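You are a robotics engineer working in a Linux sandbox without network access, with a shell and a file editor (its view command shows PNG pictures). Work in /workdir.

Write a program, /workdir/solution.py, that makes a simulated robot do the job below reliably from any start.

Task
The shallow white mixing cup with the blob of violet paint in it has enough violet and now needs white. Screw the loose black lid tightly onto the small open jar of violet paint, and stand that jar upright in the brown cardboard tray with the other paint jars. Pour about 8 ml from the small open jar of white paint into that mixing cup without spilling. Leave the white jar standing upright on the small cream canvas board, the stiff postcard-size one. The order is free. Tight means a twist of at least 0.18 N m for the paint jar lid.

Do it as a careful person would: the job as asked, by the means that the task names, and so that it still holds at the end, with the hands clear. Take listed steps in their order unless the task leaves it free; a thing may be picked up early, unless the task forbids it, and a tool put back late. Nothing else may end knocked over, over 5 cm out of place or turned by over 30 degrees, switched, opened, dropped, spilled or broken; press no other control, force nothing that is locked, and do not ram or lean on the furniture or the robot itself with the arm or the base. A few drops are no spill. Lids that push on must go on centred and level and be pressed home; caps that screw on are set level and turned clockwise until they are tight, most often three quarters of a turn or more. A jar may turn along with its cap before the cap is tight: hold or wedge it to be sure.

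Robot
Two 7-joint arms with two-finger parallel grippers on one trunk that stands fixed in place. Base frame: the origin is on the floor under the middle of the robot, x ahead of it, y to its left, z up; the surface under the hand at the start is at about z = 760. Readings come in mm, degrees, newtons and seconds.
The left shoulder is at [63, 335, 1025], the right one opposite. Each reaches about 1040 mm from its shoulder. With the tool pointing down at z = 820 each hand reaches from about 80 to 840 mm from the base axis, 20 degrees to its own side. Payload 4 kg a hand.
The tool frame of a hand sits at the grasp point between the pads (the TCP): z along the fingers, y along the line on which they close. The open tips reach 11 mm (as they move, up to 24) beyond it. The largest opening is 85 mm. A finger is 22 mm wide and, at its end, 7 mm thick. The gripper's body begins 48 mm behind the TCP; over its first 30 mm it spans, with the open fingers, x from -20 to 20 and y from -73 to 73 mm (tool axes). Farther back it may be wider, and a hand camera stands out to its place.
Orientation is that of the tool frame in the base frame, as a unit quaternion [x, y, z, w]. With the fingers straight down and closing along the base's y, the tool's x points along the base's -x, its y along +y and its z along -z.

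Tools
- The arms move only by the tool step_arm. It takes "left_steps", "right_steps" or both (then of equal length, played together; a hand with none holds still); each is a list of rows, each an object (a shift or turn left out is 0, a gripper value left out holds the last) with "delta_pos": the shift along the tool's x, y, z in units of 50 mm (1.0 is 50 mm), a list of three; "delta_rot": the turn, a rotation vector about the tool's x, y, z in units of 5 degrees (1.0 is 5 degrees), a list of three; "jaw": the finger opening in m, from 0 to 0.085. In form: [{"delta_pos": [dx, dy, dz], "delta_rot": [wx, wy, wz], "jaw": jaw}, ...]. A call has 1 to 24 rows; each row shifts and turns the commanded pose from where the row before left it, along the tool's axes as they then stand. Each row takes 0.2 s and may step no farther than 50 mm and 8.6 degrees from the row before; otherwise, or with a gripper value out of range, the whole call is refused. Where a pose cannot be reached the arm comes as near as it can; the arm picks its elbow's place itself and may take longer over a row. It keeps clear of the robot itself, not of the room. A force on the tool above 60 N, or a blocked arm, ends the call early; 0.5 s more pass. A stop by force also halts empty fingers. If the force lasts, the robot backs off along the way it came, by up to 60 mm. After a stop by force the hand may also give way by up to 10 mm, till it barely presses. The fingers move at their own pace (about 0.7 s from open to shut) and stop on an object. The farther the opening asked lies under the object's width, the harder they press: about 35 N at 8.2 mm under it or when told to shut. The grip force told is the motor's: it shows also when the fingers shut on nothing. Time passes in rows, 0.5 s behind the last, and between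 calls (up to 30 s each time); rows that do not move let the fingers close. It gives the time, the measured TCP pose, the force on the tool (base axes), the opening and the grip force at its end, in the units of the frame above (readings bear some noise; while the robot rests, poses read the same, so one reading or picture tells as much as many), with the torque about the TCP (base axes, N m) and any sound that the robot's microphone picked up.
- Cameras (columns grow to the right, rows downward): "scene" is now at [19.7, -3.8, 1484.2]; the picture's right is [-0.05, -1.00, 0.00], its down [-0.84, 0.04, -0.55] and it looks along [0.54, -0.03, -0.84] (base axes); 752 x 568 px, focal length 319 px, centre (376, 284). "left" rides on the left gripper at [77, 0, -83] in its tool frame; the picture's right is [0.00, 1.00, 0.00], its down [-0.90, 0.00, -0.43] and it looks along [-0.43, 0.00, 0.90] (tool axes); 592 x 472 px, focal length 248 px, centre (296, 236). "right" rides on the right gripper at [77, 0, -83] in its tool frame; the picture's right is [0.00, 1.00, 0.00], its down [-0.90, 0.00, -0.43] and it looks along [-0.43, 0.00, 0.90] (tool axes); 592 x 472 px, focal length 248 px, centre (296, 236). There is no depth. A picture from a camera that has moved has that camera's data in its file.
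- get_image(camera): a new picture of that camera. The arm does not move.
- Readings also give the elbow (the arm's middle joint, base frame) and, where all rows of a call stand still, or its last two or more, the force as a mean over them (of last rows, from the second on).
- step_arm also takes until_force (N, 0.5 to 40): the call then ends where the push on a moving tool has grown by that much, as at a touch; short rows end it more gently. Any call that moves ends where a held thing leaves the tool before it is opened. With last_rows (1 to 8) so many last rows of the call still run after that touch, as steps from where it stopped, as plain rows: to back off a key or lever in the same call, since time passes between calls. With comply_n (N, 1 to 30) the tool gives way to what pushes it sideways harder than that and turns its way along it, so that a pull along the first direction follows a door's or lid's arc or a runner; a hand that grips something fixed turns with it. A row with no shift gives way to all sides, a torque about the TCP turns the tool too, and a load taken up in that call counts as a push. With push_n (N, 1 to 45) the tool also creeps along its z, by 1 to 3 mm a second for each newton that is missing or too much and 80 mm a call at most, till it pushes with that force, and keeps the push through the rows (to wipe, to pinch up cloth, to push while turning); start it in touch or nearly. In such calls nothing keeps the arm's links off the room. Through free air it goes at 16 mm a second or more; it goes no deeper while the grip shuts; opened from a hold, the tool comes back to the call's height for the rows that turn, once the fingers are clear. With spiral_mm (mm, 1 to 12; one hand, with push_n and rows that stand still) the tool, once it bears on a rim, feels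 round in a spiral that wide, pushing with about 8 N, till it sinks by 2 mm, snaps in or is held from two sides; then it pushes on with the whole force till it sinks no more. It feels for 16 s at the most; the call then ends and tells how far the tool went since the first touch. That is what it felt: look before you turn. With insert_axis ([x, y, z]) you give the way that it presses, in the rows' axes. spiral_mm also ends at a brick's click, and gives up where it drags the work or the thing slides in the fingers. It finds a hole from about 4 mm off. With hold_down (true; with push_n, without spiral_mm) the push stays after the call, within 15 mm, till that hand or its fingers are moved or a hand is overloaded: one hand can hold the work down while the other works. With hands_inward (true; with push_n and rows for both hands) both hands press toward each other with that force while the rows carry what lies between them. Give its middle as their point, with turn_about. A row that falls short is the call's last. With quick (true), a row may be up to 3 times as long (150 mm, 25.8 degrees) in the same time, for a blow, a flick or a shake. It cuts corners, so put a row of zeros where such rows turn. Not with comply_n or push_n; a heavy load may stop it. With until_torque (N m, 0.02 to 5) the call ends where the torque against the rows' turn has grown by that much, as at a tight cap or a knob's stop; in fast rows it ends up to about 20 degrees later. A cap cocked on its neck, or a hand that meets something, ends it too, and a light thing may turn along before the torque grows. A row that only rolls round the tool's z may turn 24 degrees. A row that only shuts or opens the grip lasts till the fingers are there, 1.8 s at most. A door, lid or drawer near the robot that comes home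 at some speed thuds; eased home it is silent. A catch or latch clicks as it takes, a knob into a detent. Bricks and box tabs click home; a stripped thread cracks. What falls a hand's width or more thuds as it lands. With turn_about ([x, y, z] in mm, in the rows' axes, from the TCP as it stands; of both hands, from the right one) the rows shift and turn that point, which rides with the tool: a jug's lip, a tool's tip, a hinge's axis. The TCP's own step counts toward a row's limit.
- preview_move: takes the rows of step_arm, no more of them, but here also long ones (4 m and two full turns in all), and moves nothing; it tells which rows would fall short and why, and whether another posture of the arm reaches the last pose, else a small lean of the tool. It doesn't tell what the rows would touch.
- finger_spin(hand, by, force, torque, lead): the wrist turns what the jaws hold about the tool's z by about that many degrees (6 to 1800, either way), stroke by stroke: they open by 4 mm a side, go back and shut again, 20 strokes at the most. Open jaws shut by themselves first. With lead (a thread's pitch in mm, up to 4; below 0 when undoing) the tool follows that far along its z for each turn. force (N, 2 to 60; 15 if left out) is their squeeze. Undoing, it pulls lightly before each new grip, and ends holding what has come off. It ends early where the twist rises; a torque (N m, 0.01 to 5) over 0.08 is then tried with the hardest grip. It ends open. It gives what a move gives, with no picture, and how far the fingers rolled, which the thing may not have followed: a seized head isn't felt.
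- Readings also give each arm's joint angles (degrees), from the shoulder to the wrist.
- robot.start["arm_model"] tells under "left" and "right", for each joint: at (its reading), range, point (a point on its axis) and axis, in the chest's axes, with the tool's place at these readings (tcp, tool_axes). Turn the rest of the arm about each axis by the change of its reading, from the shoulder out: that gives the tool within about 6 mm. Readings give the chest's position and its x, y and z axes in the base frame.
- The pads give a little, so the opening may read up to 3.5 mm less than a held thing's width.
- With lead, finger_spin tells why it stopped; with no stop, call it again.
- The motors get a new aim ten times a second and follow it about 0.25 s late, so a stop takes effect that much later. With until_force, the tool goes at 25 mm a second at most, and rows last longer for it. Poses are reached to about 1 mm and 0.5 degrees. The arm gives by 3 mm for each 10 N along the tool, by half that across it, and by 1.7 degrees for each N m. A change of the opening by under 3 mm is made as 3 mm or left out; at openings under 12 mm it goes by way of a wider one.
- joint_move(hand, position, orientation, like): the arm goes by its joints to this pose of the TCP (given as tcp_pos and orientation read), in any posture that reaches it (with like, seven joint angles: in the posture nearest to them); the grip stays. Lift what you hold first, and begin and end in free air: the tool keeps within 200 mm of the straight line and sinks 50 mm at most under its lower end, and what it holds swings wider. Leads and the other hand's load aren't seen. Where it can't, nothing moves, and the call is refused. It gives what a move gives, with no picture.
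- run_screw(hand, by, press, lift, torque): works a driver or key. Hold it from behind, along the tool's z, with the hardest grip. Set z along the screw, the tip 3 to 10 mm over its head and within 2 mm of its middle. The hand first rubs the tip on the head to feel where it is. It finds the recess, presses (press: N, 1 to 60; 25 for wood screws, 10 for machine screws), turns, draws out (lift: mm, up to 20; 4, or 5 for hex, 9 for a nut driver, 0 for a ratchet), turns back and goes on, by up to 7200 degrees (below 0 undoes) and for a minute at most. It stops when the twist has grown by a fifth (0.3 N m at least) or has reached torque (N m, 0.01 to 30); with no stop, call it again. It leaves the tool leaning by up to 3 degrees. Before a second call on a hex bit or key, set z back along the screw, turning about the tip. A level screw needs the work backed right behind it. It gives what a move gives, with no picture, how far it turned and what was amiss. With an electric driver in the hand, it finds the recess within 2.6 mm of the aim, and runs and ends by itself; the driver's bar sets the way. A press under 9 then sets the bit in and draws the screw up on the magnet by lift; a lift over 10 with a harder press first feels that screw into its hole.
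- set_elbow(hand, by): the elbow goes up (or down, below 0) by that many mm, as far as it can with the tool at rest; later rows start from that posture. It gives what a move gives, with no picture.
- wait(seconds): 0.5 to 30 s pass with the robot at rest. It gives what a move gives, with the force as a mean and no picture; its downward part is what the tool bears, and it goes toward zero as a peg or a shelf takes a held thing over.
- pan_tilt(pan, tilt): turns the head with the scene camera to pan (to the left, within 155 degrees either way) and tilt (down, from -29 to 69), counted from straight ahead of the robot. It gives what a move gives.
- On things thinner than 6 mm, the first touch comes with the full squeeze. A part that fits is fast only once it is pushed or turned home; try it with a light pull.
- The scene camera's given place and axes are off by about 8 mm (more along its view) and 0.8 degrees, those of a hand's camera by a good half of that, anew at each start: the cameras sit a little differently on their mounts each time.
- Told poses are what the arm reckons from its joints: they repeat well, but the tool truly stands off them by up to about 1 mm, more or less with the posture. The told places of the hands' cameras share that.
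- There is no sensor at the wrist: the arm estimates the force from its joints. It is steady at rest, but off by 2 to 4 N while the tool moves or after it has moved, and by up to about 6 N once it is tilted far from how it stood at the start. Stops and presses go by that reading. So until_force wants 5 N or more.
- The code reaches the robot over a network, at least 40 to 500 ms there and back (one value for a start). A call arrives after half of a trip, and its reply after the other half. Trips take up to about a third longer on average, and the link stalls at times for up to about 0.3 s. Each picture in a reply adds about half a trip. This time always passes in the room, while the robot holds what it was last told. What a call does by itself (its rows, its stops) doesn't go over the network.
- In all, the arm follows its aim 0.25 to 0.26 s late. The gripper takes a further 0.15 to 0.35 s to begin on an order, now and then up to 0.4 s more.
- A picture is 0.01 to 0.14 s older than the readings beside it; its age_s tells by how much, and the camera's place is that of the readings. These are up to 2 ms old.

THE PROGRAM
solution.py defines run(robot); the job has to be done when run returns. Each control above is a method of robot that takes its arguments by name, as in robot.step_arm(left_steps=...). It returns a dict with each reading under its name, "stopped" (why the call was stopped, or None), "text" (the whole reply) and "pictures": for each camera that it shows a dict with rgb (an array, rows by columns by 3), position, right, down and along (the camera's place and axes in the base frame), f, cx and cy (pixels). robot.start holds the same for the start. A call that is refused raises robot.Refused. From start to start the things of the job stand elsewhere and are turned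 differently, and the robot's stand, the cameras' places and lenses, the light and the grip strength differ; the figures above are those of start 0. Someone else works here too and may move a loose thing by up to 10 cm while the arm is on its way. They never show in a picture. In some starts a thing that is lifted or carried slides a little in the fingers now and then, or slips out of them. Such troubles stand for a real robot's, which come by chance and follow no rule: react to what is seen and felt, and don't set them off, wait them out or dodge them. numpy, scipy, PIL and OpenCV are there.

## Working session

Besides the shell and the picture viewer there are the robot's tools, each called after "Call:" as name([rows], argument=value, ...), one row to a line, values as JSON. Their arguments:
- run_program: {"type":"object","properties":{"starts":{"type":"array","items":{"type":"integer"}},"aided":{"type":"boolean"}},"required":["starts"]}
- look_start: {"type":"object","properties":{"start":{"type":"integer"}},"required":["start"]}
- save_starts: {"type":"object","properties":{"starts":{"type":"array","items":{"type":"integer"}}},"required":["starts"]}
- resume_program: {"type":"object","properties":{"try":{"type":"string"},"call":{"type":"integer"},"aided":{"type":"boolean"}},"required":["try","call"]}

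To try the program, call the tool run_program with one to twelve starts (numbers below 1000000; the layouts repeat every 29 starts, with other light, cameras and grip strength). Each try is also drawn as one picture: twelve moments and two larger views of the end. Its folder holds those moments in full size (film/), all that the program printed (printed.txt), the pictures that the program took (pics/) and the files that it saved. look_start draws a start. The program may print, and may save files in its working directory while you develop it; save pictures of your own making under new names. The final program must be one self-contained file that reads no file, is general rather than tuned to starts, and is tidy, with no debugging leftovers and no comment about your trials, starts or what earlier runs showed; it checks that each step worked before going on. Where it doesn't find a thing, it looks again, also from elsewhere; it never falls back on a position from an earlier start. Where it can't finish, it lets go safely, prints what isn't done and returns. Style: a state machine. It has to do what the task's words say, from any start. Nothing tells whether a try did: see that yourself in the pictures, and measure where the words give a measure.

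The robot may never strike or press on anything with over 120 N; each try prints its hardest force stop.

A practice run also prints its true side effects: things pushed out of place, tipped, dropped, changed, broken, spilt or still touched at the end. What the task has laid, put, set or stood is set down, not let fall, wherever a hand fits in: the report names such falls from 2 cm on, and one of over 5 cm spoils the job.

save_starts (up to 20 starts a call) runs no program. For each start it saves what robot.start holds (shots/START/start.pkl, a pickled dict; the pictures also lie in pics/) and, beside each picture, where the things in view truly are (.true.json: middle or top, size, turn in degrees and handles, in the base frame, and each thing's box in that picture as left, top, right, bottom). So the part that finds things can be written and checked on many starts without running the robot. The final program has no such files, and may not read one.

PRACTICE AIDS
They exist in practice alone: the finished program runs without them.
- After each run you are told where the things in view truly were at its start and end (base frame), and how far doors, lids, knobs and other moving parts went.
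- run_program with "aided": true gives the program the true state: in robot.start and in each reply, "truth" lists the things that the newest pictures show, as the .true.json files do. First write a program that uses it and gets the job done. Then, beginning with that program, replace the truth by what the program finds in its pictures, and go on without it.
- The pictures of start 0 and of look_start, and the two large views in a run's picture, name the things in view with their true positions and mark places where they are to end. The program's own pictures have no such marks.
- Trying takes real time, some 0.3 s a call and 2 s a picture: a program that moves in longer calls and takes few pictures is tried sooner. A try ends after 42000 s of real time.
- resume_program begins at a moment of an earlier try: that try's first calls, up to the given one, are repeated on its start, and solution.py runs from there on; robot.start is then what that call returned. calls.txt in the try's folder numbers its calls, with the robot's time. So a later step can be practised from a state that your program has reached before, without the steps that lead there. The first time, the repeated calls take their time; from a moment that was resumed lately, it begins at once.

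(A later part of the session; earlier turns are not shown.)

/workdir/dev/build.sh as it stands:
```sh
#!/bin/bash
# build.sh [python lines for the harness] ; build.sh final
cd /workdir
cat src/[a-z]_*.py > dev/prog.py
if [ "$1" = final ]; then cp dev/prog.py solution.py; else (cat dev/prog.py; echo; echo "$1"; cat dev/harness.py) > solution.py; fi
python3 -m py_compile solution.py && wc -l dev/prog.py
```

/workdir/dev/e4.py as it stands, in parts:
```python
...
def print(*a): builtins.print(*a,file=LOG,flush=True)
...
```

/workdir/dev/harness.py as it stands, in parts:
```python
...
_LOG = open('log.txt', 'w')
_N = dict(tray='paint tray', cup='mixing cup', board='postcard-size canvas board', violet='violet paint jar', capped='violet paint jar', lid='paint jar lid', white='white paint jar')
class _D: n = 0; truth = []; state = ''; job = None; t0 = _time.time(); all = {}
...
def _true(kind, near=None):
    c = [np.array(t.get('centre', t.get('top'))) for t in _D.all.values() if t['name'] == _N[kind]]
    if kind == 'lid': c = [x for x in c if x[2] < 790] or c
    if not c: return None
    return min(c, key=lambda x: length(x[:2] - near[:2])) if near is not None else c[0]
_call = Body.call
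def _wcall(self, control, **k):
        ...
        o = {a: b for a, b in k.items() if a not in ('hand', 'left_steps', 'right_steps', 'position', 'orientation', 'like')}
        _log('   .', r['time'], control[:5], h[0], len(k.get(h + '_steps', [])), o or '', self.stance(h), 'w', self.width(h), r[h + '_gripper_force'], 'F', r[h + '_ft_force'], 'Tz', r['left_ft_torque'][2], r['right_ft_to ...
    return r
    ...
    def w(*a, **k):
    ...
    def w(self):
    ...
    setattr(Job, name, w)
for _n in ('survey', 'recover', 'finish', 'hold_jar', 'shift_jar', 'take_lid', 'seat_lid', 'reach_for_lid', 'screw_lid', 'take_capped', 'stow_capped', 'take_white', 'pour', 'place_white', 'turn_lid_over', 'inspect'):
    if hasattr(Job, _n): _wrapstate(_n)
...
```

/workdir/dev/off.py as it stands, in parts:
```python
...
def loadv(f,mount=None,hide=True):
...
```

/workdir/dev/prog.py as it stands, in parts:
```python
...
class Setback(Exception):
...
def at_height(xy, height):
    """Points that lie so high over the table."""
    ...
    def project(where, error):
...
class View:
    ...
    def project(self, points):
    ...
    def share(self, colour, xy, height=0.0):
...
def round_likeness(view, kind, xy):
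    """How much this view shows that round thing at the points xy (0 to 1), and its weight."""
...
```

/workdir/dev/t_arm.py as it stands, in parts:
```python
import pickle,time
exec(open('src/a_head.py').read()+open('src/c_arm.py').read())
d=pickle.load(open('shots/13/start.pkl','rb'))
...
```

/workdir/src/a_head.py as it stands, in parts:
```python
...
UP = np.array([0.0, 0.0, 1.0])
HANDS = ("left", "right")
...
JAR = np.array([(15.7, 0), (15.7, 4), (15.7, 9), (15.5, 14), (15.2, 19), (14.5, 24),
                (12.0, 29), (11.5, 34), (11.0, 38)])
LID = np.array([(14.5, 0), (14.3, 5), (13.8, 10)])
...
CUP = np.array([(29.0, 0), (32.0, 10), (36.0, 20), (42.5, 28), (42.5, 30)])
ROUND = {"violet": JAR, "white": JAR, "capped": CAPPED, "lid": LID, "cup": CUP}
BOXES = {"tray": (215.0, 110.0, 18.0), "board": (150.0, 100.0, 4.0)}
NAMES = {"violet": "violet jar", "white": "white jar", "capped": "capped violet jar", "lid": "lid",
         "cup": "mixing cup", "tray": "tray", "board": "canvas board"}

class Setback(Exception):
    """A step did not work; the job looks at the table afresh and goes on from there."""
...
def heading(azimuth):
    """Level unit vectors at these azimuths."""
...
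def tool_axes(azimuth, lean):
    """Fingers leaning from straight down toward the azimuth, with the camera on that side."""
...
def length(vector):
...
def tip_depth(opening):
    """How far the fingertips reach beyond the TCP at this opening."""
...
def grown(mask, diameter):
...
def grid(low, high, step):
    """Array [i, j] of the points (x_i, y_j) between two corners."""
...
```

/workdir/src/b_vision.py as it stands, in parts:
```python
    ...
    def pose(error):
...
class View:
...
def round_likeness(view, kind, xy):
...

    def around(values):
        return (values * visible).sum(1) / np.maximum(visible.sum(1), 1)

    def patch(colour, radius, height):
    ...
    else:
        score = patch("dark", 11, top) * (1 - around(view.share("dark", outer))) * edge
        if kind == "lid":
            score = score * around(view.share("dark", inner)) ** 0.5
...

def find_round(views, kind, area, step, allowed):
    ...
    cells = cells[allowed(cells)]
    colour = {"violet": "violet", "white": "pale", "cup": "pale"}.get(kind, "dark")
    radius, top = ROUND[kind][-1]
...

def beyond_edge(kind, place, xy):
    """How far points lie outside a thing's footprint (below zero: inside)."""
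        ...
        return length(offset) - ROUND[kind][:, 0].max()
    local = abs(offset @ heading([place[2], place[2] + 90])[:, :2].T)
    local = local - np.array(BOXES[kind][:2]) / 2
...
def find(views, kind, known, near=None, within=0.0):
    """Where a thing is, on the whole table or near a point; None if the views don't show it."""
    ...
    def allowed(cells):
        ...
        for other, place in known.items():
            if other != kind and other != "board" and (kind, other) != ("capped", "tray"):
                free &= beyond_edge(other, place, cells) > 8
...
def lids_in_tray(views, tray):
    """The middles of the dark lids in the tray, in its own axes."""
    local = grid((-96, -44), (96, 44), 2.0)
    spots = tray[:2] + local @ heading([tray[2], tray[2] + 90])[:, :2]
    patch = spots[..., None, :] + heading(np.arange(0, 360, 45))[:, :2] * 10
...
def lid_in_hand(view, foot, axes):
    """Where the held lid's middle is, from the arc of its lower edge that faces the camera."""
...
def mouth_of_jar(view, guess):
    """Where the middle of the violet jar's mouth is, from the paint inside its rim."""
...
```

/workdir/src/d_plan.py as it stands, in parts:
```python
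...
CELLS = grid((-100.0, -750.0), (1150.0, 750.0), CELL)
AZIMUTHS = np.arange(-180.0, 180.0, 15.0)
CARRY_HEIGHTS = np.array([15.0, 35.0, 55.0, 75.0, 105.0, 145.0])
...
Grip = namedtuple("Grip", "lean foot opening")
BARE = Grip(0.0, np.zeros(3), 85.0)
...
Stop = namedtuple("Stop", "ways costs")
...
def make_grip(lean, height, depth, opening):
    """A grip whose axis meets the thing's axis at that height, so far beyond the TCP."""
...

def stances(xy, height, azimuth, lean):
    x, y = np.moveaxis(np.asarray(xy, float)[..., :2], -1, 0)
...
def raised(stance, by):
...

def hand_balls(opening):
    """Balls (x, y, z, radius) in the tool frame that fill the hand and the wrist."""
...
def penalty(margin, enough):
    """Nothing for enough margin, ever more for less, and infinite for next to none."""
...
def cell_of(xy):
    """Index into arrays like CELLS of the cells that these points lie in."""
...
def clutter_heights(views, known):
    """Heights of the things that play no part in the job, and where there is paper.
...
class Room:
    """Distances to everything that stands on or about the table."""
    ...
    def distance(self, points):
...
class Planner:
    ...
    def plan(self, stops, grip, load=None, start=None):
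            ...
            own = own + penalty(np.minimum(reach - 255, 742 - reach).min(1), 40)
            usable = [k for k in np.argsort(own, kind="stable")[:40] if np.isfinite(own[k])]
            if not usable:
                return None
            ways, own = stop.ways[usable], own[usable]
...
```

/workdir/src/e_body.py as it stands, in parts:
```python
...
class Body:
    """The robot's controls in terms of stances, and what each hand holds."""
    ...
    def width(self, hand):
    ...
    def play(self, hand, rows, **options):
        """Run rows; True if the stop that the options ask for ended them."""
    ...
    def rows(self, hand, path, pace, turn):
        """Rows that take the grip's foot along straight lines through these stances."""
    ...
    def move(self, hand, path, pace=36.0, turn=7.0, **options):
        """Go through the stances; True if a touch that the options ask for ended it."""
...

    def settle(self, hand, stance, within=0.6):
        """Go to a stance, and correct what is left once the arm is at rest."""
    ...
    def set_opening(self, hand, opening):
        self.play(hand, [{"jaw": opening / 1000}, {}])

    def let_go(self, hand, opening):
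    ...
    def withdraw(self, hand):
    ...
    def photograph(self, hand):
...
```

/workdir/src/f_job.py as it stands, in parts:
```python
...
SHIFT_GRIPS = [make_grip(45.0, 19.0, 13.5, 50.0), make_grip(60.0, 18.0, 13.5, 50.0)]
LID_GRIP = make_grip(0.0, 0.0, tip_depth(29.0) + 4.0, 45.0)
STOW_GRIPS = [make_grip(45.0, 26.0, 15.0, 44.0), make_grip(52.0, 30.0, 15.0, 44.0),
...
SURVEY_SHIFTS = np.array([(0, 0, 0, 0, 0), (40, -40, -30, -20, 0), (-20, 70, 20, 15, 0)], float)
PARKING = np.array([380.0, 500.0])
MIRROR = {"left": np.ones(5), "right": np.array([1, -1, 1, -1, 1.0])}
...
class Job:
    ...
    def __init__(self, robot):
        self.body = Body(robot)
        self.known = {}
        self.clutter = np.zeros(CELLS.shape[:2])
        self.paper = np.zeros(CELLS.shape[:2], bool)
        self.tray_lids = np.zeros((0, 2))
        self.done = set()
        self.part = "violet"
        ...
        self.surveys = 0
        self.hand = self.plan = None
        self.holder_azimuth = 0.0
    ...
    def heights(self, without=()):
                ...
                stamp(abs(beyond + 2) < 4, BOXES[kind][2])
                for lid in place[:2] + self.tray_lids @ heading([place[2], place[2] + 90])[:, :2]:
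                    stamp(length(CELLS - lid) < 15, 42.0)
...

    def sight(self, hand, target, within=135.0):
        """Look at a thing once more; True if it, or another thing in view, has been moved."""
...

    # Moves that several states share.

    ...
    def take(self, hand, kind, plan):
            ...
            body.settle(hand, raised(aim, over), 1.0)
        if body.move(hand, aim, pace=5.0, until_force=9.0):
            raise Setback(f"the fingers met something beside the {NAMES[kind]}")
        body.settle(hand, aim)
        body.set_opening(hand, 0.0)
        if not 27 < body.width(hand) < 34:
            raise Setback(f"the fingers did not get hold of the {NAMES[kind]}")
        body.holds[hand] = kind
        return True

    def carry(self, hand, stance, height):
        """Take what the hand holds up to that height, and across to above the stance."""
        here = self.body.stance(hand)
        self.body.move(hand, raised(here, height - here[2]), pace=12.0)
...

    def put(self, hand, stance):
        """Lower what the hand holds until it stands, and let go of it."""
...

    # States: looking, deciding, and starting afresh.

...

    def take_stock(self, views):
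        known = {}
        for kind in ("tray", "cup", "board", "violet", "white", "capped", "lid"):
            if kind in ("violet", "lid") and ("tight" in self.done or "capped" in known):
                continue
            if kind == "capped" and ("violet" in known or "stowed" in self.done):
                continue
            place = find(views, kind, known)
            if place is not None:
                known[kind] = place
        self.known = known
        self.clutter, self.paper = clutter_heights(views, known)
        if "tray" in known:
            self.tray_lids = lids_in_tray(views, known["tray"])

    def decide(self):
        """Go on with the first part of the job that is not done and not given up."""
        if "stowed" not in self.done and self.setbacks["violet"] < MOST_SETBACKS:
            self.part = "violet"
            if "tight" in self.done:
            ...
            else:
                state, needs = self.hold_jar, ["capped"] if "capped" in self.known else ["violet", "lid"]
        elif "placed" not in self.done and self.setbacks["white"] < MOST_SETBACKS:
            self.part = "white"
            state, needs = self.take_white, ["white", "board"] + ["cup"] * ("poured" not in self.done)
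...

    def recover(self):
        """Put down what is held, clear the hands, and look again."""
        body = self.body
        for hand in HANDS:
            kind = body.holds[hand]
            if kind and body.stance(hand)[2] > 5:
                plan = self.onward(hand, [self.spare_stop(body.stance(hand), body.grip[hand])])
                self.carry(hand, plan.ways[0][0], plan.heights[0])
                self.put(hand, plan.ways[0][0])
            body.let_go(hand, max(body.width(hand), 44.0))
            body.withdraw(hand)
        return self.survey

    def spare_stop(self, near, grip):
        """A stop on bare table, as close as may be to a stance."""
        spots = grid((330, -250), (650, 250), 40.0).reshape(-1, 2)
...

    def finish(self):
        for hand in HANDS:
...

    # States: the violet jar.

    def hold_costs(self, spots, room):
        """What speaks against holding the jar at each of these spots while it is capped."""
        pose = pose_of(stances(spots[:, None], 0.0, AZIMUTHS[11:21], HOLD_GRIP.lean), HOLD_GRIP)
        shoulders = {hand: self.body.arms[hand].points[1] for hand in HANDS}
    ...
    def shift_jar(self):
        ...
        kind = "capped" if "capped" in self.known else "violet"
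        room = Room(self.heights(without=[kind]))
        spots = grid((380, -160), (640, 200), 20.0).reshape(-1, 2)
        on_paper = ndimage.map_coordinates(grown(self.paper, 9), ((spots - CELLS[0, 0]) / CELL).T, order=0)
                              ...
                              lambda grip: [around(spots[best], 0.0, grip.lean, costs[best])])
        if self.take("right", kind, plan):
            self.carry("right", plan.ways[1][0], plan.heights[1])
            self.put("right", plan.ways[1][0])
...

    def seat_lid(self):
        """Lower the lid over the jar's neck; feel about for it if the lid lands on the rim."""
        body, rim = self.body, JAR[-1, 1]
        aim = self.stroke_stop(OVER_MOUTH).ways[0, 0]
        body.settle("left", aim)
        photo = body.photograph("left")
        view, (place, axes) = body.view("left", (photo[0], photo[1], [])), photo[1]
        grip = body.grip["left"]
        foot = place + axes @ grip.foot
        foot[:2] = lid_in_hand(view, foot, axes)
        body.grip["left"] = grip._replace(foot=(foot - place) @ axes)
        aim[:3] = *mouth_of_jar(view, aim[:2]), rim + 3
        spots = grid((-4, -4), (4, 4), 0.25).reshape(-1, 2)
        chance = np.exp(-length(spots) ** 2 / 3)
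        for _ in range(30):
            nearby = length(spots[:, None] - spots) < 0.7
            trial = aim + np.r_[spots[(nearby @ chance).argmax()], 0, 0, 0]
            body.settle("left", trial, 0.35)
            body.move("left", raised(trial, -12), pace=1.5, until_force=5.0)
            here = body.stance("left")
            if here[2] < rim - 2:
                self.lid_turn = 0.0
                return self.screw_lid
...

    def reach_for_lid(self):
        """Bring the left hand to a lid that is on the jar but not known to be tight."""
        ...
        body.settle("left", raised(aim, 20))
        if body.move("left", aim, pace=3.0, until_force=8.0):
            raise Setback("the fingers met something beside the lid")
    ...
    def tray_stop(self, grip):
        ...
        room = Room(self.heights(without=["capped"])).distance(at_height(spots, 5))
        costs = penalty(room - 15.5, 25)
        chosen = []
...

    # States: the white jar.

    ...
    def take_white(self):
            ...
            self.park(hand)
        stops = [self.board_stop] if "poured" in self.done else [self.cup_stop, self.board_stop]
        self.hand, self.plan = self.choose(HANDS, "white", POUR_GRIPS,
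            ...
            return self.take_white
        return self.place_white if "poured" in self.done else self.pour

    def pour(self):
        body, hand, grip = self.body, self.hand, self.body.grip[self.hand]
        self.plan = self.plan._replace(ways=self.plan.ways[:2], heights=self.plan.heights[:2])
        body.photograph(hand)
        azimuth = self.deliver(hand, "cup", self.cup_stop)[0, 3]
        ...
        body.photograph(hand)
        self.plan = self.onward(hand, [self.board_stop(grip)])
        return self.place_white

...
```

View /tmp/a.png

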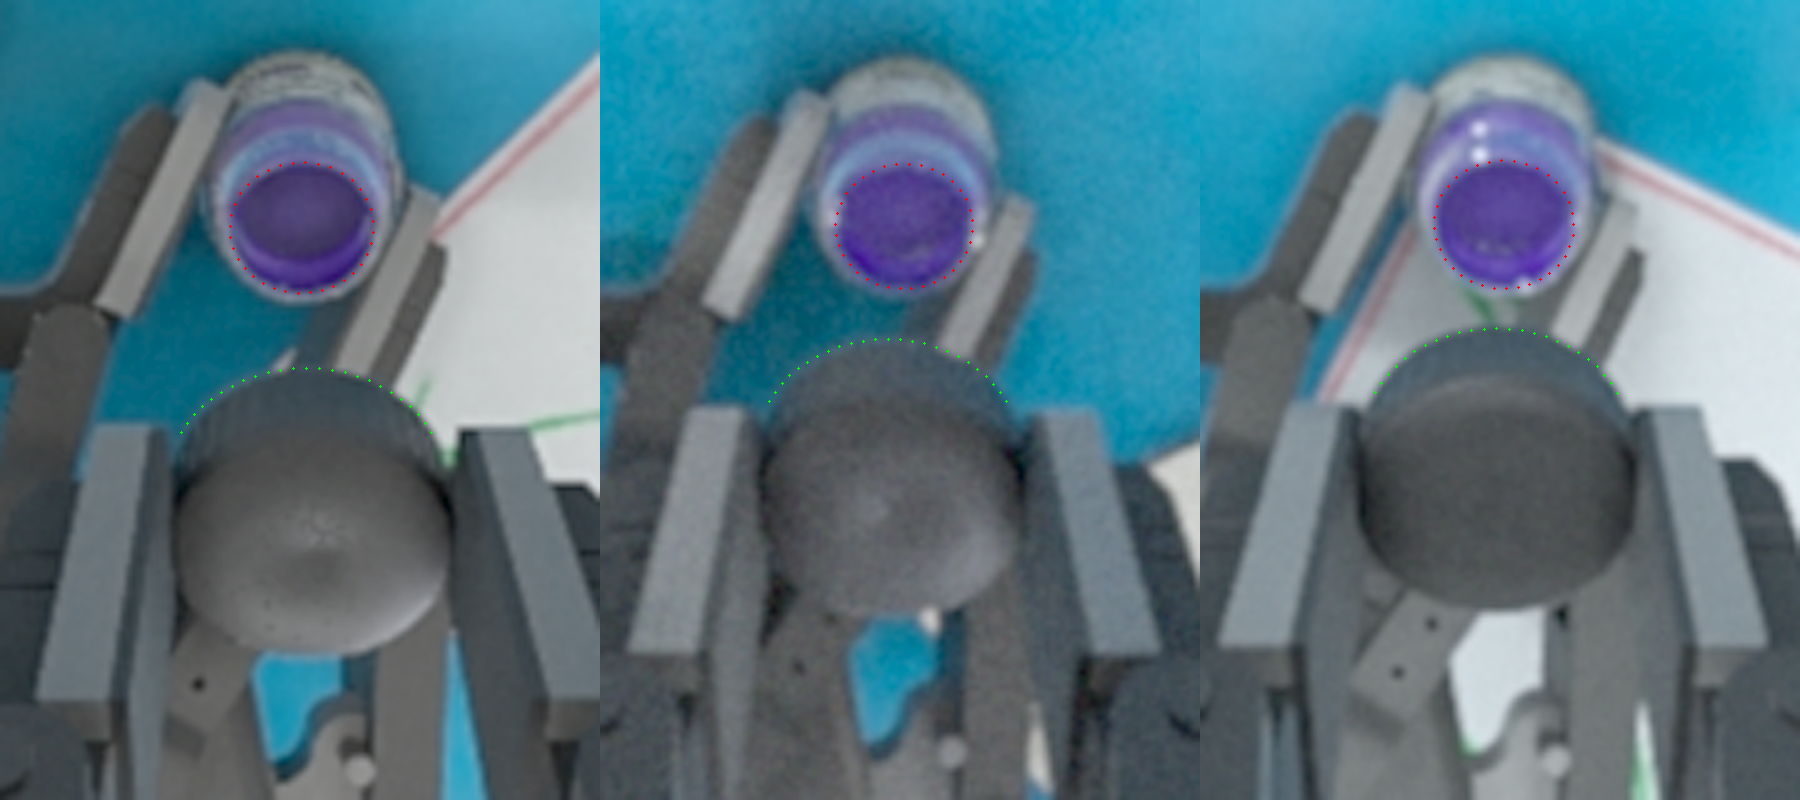

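```bash
cd /workdir && cat > dev/t_up.py <<'E'
exec(open('/workdir/dev/off.py').read())
ims=[]
for f in sorted(glob.glob('runs/011_start2/v*.pkl')):
    d=loadv(f); p=np.array([617.,143]) if int(f.split('/v')[1][:3])>10 else np.array([600.,190]); v=d['view']
    if v.share('seen',p[None],5)[0]<1: continue
    u=v.project(at_height(p,5)).astype(int)
    if min(u)<30 or u[0]>560 or u[1]>440: continue
    c=d['bgr'][u[1]-30:u[1]+30,u[0]-30:u[0]+30]; m=np.dstack([v.mask['violet'],v.mask['dark'],v.mask['table']*0])[u[1]-30:u[1]+30,u[0]-30:u[0]+30]
    ims.append(cv2.resize(np.vstack([(255*(c/255)**.6).astype(np.uint8),(m*255).astype(np.uint8)]),None,fx=3,fy=3,interpolation=cv2.INTER_CUBIC))
    print(f[-20:],round_likeness(v,'lid',p[None]))
cv2.imwrite('/tmp/a.png',np.hstack(ims))
E
python3 dev/t_up.py | cut -c1-100
```

```text
art2/v001_survey.pkl (array([0.72718154]), array([0.45872918]))
art2/v002_survey.pkl (array([0.88095537]), array([0.62974178]))
art2/v003_survey.pkl (array([0.8961588]), array([0.59247143]))
art2/v004_survey.pkl (array([0.72591304]), array([0.3120567]))
art2/v005_survey.pkl (array([0.59059314]), array([0.3081403]))
t2/v008_hold_jar.pkl (array([0.75289244]), array([0.85543556]))
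t2/v009_take_lid.pkl (array([0.99608609]), array([0.84757501]))
t2/v010_take_lid.pkl (array([0.84937362]), array([1.51840264]))
art2/v011_survey.pkl (array([0.00280164]), array([0.49851163]))
art2/v012_survey.pkl (array([0.24571608]), array([0.68803506]))
art2/v013_survey.pkl (array([0.07673271]), array([0.60393951]))
art2/v015_survey.pkl (array([0.]), array([0.37874753]))
art2/v016_survey.pkl (array([0.14943687]), array([0.47470356]))
```

View /tmp/a.png

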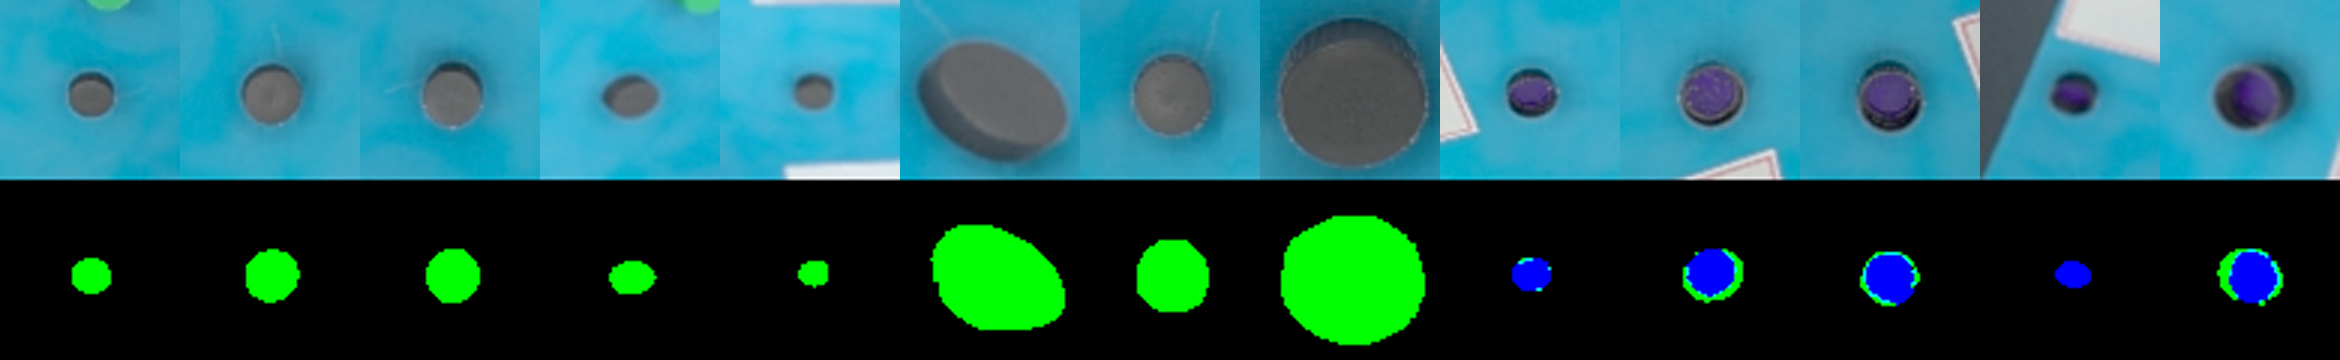

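```bash
cd /workdir && python3 - <<'E'
def sub(p,*pairs):
    s=open(p).read()
    for a,b in pairs:
        if isinstance(a,tuple):
            i=s.index(a[0]); j=s.index(a[1],i); s=s[:i]+b+s[j:]
        else:
            assert s.count(a)==1,(p,a,s.count(a)); s=s.replace(a,b)
    open(p,'w').write(s)
open('dev/sub.py','w').write('''def sub(p,*pairs):
    p='/workdir/'+p; s=open(p).read()
    for a,b in pairs:
        if isinstance(a,tuple):
            i=s.index(a[0]); j=s.index(a[1],i) if a[1] else len(s); s=s[:i]+b+s[j:]
        else:
            assert s.count(a)==1,(p,a,s.count(a)); s=s.replace(a,b)
    open(p,'w').write(s)
''')
sub('src/a_head.py',
('"lid": LID, "cup": CUP}','"lid": LID, "upturned": LID, "cup": CUP}'),
('''"lid": "lid",
         "cup"''','''"lid": "lid",
         "upturned": "upturned lid", "cup"'''))
sub('src/b_vision.py',
('''    else:
        score = patch("dark", 11, top)''','''    elif kind == "upturned":
        inside, outside = (around(np.maximum(view.share("dark", ring), view.share("violet", ring)))
                           for ring in (inner, outer))
        score = patch("violet", 6, 3) * inside * (1 - outside) * edge
    else:
        score = patch("dark", 11, top)'''),
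('''{"violet": "violet", "white": "pale", "cup": "pale"}.get(kind, "dark")''','''{"white": "pale", "cup": "pale", "lid": "dark", "capped": "dark"}.get(kind, "violet")'''),
('''if other != kind and other != "board" and (kind, other) != ("capped", "tray"):''','''if other not in (kind, "board"):'''))
sub('src/d_plan.py',
('AZIMUTHS = np.arange(-180.0, 180.0, 15.0)','AZIMUTHS = np.arange(-180.0, 180.0, 10.0)'),
(('def around(','def hand_balls'),'''def around(spots, height, leans, costs=0.0):
    """A stop at any of these spots, from any side, with one lean or several in turn."""
    ways = stances(np.reshape(spots, (-1, 1, 1, 2)), height, AZIMUTHS[:, None], np.ravel(leans))
    costs = np.broadcast_to(np.reshape(costs, (-1, 1)), ways.shape[:2])
    return Stop(ways.reshape(-1, *ways.shape[2:]), costs.ravel())


def lookout(target, grip):
    """A stop from which the hand's camera sees the target beyond the fingers."""
    spots = target[:2] - 140 * heading(AZIMUTHS)[:, :2]
    ways = stances(spots, CARRY_HEIGHTS[:4, None], AZIMUTHS, grip.lean).reshape(-1, 1, 5)
    return Stop(ways, ways[:, 0, 2] / 60)


'''),
('''            usable = [k for k in np.argsort(own, kind="stable")[:40] if np.isfinite(own[k])]
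            if not usable:
''','''            order = np.argsort(own, kind="stable")[:np.isfinite(own).sum()]
            usable = order[np.unique(stop.ways[order, 0, 3], return_index=True)[1]]
            if not len(usable):
'''),
('''def stances(xy''','''def tipped(grip, before, after):
    """The grip on a thing tipped forward by a right angle; its middle is so high before, after."""
    middle = grip.foot + before * UP @ tool_axes(0.0, grip.lean)
    return Grip(grip.lean - 90, middle - after * UP @ tool_axes(0.0, grip.lean - 90), grip.opening)


def stances(xy'''))
sub('src/e_body.py',
('{"jaw": opening / 1000}','{"jaw": min(opening, BARE.opening) / 1000}'))
sub('src/f_job.py',
('LID_GRIP = make_grip(0.0, 0.0, tip_depth(29.0) + 4.0, 45.0)','''LID_GRIP = make_grip(0.0, 0.0, tip_depth(29.0) + 2.5, 45.0)
LID_SIDE_GRIP = make_grip(55.0, 15.8, 14.4, 45.0)
LID_EDGE_GRIP = make_grip(55.0, 14.5, 19.3, 38.0)'''),
('PARKING = ','SPOTS = grid((340, -200), (640, 260), 20.0).reshape(-1, 2)  # where a thing may be set aside\nPARKING = '),
('self.tray_lids = np.zeros((0, 2))','self.tray_lids = np.zeros((0, 2))\n        self.jars_in_tray = None'),
(('    def sight(','    # Moves that'),'''    def sight(self, hand, target=None):
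        """Look at a thing once more; True if it, or another thing in view, has been moved."""
        view, moved = self.body.view(hand), False
        for kind, before in self.known.items():
            footprint = CELLS[beyond_edge(kind, before, CELLS) < -7]
            gone = view.share("bare", footprint).mean() > (0.06 if kind in BOXES else 0.4)
            if kind in self.body.holds.values() or not (gone or kind == target):
                continue
            place = find([view], kind, self.known, before, 135.0)
            if place is None:
                raise Setback(f"the {NAMES[kind]} is not where it was")
            place[2:] -= 180 * np.round((place[2:] - before[2:]) / 180)
            far = length(place[:2] - before[:2]) + 1.5 * length(place[2:] - before[2:]) > 12
            if far or kind in ROUND:
                self.known[kind] = place
            moved |= far
        return moved

    def spot_costs(self, kind, near):
        """What speaks against setting a thing aside on each of the spots."""
        room = Room(self.heights(without=[kind])).distance(at_height(SPOTS, 0))
        on_paper = grown(self.paper, 9)[cell_of(SPOTS)]
        return penalty(room - 16, 45) + length(SPOTS - near[:2]) / 200 + on_paper

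'''),
(('    def put(','    # States: looking'),'''    def lower(self, hand, stance, leeway=25.0):
        """Lower what the hand holds until it stands, up to the leeway sooner if it has slid."""
        body, kind = self.body, self.body.holds[hand]
        body.settle(hand, raised(stance, body.stance(hand)[2] - stance[2]), 1.5)
        touched = body.stance(hand)[2] > stance[2] + 18 and body.touch(hand, raised(stance, 12), 4.0)
        touched = touched or body.touch(hand, raised(stance, -10), 1.5)
        if not touched or body.stance(hand)[2] > stance[2] + leeway:
            raise Setback(f"the {NAMES[kind]} did not come to stand where it should")

    def put(self, hand, stance, leeway=25.0):
        """Set down what the hand holds, and leave it."""
        body = self.body
        self.lower(hand, stance, leeway)
        self.known[body.holds[hand]] = body.stance(hand)[:2]
        body.let_go(hand, body.grip[hand].opening)
        body.withdraw(hand)

    def deliver(self, hand, target, stop_for):
        """Carry what the hand holds over a target, following that if it is moved; the way on."""
        grip = self.body.grip[hand]
        for _ in range(4):
            plan = self.onward(hand, [lookout(self.known[target], grip), stop_for(grip)])
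            self.carry(hand, plan.ways[0][0], plan.heights[0])
            if self.sight(hand, target):
                continue
            plan = self.onward(hand, [stop_for(grip)])
            self.carry(hand, plan.ways[0][0], plan.heights[0])
            if not self.sight(hand):
                return plan.ways[0]
        raise Setback(f"the {NAMES[target]} does not stay in its place")

'''),
(('    def take_stock(','    def decide('),'''    def take_stock(self, views):
        known, before = {}, self.known
        for kind in ("tray", "cup", "board", "violet", "white", "capped", "lid", "upturned"):
            open_jar = "tight" not in self.done and "capped" not in known
            wanted = {"violet": open_jar, "lid": open_jar, "upturned": open_jar and "lid" not in known,
                      "capped": "violet" not in known and "stowed" not in self.done}
            place = find(views, kind, known) if wanted.get(kind, True) else None
            if place is not None:
                known[kind] = place
        self.known = known
        self.clutter, self.paper = clutter_heights(views, known)
        if "tray" in known:
            self.tray_lids = lids_in_tray(views, known["tray"])
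            if "tight" not in self.done:
                self.jars_in_tray = len(self.tray_lids)
            elif "capped" not in known and len(self.tray_lids) > self.jars_in_tray:
                self.done.add("stowed")

'''.replace('known, before = {}, self.known','known = {}')),
('''            else:
                state, needs = self.hold_jar, ["capped"] if "capped" in self.known else ["violet", "lid"]
''','''            elif "capped" in self.known:
                state, needs = self.hold_jar, ["tray"]
            elif "upturned" in self.known:
                state, needs = self.turn_lid_over, []
            else:
                state, needs = self.bring_lid_near, ["violet", "lid", "tray"]
'''),
(('    def recover(','    def finish('),'''    def recover(self):
        """Put down what is held, clear the hands, and look again."""
        body = self.body
        for hand in HANDS:
            kind, grip = body.holds[hand], body.grip[hand]
            if kind and body.stance(hand)[2] > 5:
                costs = self.spot_costs(kind, body.stance(hand))
                plan = self.onward(hand, [around(SPOTS, 0.0, grip.lean, costs)])
                self.carry(hand, plan.ways[0][0], plan.heights[0])
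                self.put(hand, plan.ways[0][0], 40.0)
            body.let_go(hand, max(body.width(hand), 44.0))
            body.withdraw(hand)
        return self.survey

'''),
('''    # States: the violet jar.
''','''    # States: the lid and the violet jar.

    def move_lid(self, kind, leans):
        """Take the lid from the side to where the left hand reaches well; the hand and stance."""
        from_left = length(SPOTS - self.body.arms["left"].points[1, :2])
        costs = self.spot_costs(kind, self.known[kind]) + penalty(CAPPING_REACH - 30 - from_left, 40)
        if "violet" in self.known:
            costs = costs + penalty(length(SPOTS - self.known["violet"]), 160)
        for hand in HANDS:
            self.park(hand)
        while True:
            hand, plan = self.choose(HANDS, kind, [LID_SIDE_GRIP],
                                     lambda _: [around(SPOTS, 0.0, leans, costs)])
            if self.take(hand, kind, plan):
                self.carry(hand, plan.ways[1][0], plan.heights[1])
                return hand, plan.ways[1][0]

    def bring_lid_near(self):
        """Move the lid if the left hand cannot take it from above where it lies."""
        self.park("right")
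        plan = self.planner("left", ["lid"]).plan([around(self.known["lid"], 0.0, 0.0)], LID_GRIP)
        if not plan or plan.cost > 5:
            self.put(*self.move_lid("lid", [LID_SIDE_GRIP.lean]))
        return self.hold_jar

    def turn_lid_over(self):
        """Tip the upturned lid onto its edge, take it anew, and tip it onto its open side."""
        body, lean, (radius, thick) = self.body, LID_SIDE_GRIP.lean, LID.max(0)
        hand, stance = self.move_lid("upturned", [lean, lean - 90])
        tipped_stance = stance - (0, 0, 0, 0, 90)
        body.move(hand, raised(stance, 20))
        body.grip[hand] = tipped(LID_SIDE_GRIP, thick / 2, radius)
        body.move(hand, raised(tipped_stance, 15))
        self.lower(hand, tipped_stance - (0, 0, 0, 0, 4))
        stance[:2] = body.stance(hand)[:2]
        body.let_go(hand, LID_EDGE_GRIP.opening)
        body.move(hand, raised(tipped_stance, 12), pace=6.0)
        body.grip[hand] = LID_EDGE_GRIP
        body.move(hand, raised(stance, 12))
        body.settle(hand, stance)
        self.close_on(hand, "lid")
        body.move(hand, raised(stance, 15), pace=8.0)
        body.grip[hand] = tipped(LID_EDGE_GRIP, radius, thick / 2)
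        body.move(hand, raised(tipped_stance, 20))
        del self.known["upturned"]
        self.put(hand, tipped_stance)
        self.sight(hand, "lid")
        return self.decide
'''),
('''        body.settle(hand, aim)
        body.set_opening(hand, 0.0)
        if not 27 < body.width(hand) < 34:
            raise Setback(f"the fingers did not get hold of the {NAMES[kind]}")
        body.holds[hand] = kind
        return True
''','''        body.settle(hand, aim)
        self.close_on(hand, kind)
        return True

    def close_on(self, hand, kind):
        self.body.set_opening(hand, 0.0)
        if not 27 < self.body.width(hand) < 34:
            raise Setback(f"the fingers did not get hold of the {NAMES[kind]}")
        self.body.holds[hand] = kind
'''),
('AZIMUTHS[11:21]','AZIMUTHS[17:31]'),
(('        room = Room(self.heights(without=[kind]))\n        spots = grid((380','        if self.take("right", kind, plan):\n            self.carry'),'''        from_left = length(SPOTS - self.body.arms["left"].points[1, :2])
        costs = (self.spot_costs(kind, self.known[kind])
                 + self.hold_costs(SPOTS, Room(self.heights(without=[kind])))
                 + penalty(CAPPING_REACH - from_left, 30) + penalty(length(SPOTS - self.known[kind]), 40))
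        _, plan = self.choose(["right"], kind, SHIFT_GRIPS,
                              lambda grip: [around(SPOTS, 0.0, grip.lean, costs)])
'''),
(('    def seat_lid(','    def reach_for_lid'),'''    def seat_lid(self):
        """Line the lid up with the jar's mouth by eye, and feel it home over the neck."""
        body, rim = self.body, JAR[-1, 1]
        for _ in range(6):
            above = self.stroke_stop(OVER_MOUTH).ways[0, 0]
            body.settle("left", above)
            picture, (place, axes), _ = body.photograph("left")
            view, grip = body.view("left", (picture, (place, axes), [])), body.grip["left"]
            foot = place + axes @ grip.foot
            foot[:2] = lid_in_hand(view, foot, axes)
            body.grip["left"] = grip._replace(foot=(foot - place) @ axes)
            aim = stances(mouth_of_jar(view, above[:2]), rim + 2.5, above[3], 0.0)
            body.settle("left", aim, 0.5)
            body.play("left", [{}, {}], push_n=8.0, spiral_mm=4.0)
            here = body.stance("left")
            if here[2] < rim - 3 and length(here[:2] - aim[:2]) < 5:
                self.lid_turn = 0.0
                return self.screw_lid
            body.move("left", raised(here, 10), pace=5.0)
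        raise Setback("the lid does not go over the jar's neck")

'''),
(('        costs = penalty(room - 15.5, 25)','    # States: the white'),'''        return around(spots, FLOORS["tray"], grip.lean, penalty(room - 15.5, 25))

    def take_capped(self):
        for hand in HANDS:
            self.park(hand)
        self.hand, plan = self.choose(HANDS, "capped", STOW_GRIPS, lambda grip: [
            lookout(self.known["tray"], grip), self.tray_stop(grip)])
        return self.stow_capped if self.take(self.hand, "capped", plan) else self.take_capped

    def stow_capped(self):
        self.put(self.hand, self.deliver(self.hand, "tray", self.tray_stop)[0], 12.0)
        tray, spot = self.known["tray"], self.known.pop("capped")
        spot = (spot - tray[:2]) @ tray_axes(tray).T
        lids = lids_in_tray([self.body.view(self.hand)], tray)
        if not np.any(length(lids - spot) < 12):
            raise Setback("the violet jar is not seen standing in the tray")
        self.tray_lids = np.vstack([self.tray_lids, spot])
        self.done.add("stowed")
        return self.decide

'''),
('self.tray_lids @ heading([place[2], place[2] + 90])[:, :2]','self.tray_lids @ tray_axes(place)'),
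(('        stops = [self.board_stop] if','        return self.place_white if'),'''
        def stops(grip):
            to_cup = [lookout(self.known["cup"], grip), self.cup_stop(grip)]
            to_board = [lookout(self.known["board"], grip), self.board_stop(grip)]
            return to_board if "poured" in self.done else to_cup + to_board

        self.hand, plan = self.choose(HANDS, "white", POUR_GRIPS, stops)
        if not self.take(self.hand, "white", plan):
            return self.take_white
'''),
('''        self.plan = self.plan._replace(ways=self.plan.ways[:2], heights=self.plan.heights[:2])
''',''),
('''        self.plan = self.onward(hand, [self.board_stop(grip)])
''',''),
('self.hand = self.plan = None','self.hand = None'),
)
s=open('src/f_job.py').read().replace('tray_axes(','box_axes('); open('src/f_job.py','w').write(s)
sub('src/b_vision.py',
('def beyond_edge(','''def box_axes(place):
    """Rows along the length and the width of a box at place = (x, y, yaw)."""
    return heading([place[2], place[2] + 90])[:, :2]


def beyond_edge('''),
('offset @ heading([place[2], place[2] + 90])[:, :2].T','offset @ box_axes(place).T'),
('local @ heading([tray[2], tray[2] + 90])[:, :2]','local @ box_axes(tray)'))
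sub('src/e_body.py',
('    def settle(','''    def touch(self, hand, stance, pace):
        """Go down toward a stance; True if the hand or its load met something on the way."""
        stopped = self.play(hand, self.rows(hand, stance, pace, 5.0), until_force=7.0)
        return stopped or self.stance(hand)[2] > stance[2] + 3.5

    def settle('''))
sub('src/f_job.py',('if body.move(hand, aim, pace=5.0, until_force=9.0):','if body.touch(hand, aim, 5.0) and body.stance(hand)[2] > 3.5:'),
('if body.move("left", aim, pace=3.0, until_force=8.0):','if body.touch("left", aim, 3.0):'))
# harness
sub('dev/harness.py',
("_N = dict(tray","_N = dict(upturned='paint jar lid', tray"),
("if kind == 'lid': c =","if kind in ('lid', 'upturned'): c ="),
("'turn_lid_over', 'inspect'","'turn_lid_over', 'bring_lid_near', 'loosen_lid', 'inspect'"),
("r['left_ft_torque'][2], r['right_ft_torque'][2], 'q', np.round(r[h + '_joint angles']).astype(int).tolist(), *ex)","r['left_ft_torque'][2], r['right_ft_torque'][2], 'q', np.round(r[h + '_joint angles']).astype(int).tolist(), *_held(self, h, tr), *ex)"),
("_call = Body.call","""def _held(body, h, tr):
    kind = body.holds[h]
    if not kind or not tr: return []
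    g = body.grip[h]; P, R = body.pose(h); mid = P + R @ (g.foot + (5 if kind in ('lid', 'upturned') else 19) * UP @ tool_axes(0.0, g.lean))
    c = [t for t in tr if t['name'] == _N[kind] and 'centre' in t]
    if not c: return []
    t = min(c, key=lambda t: length(np.array(t['centre']) - mid))
    return ['HELD', kind, (np.array(t['centre']) - mid) @ R @ tool_axes(0.0, g.lean).T, t.get('tilt')]
_print = print; _seen = Counter()
def print(*a, **k):
    if 'file' not in k:
        _seen[str(a)] += 1
        if _seen[str(a)] > 2: return
    _print(*a, **k)
_call = Body.call"""))
E
python3 dev/t_plan.py runs/009_start0 runs/009_start9 runs/010_start4 2>&1 | tail -5
```

```text
start0 l 3.4 L58 az[-20, -20] h[75] r 4.3 L58 az[-40, 40] h[75] | l NONE r 6.5 L52 az[110, 170, 170] h[55, 55] | 3s
start9 l 4.3 L58 az[-20, -30] h[75] r 5.6 L58 az[70, 30] h[75] | l 2.3 L62 az[-110, -130, -130] h[55, 55] r 2.6 L62 az[110, 150, 100] h[55, 55] | 4s
start4 l 3.0 L58 az[-70, -30] h[75] r 4.9 L58 az[-20, 0] h[75] | l 2.0 L62 az[-130, -130, -160] h[55, 55] r 2.1 L52 az[160, 150, 150] h[55, 55] | 5s
```

```bash
cd /workdir && dev/build.sh "" && cat > dev/sum.py <<'E'
import sys,re,glob
for run in sorted(sum([glob.glob('/workdir/runs/'+a+'*') for a in sys.argv[1:]],[]),key=lambda r:(r[:17],int(r.split('start')[1]))):
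    o=[]; worst={}
    for l in open(run+'/log.txt'):
        if l.startswith('STATE'):
            s=l.split()[1]; o.append(''.join(w[:3] for w in s.split('_'))[:6])
        elif l.startswith('SETBACK'): o.append('!['+l[8:60].strip()+']')
        elif l.startswith('END'): o.append(l.split('real')[1].strip()+'s')
        elif 'Error' in l: o.append(l.strip())
        m=re.search(r'^   \. ([\d.]+) .*HELD (\w+) \[(.*?)\] (\S+)',l)
        if m:
            d=[float(x) for x in m[3].split(',')]
            if max(map(abs,d))>4 and max(abs(a-b) for a,b in zip(d,worst.get(m[2],[0,0,0])))>3: worst[m[2]]=d; o.append(f'<{m[1]} {m[2]} {d} {m[4]}>')
    print(run[14:],*o[:60])
E
```

```text
1569 dev/prog.py
```

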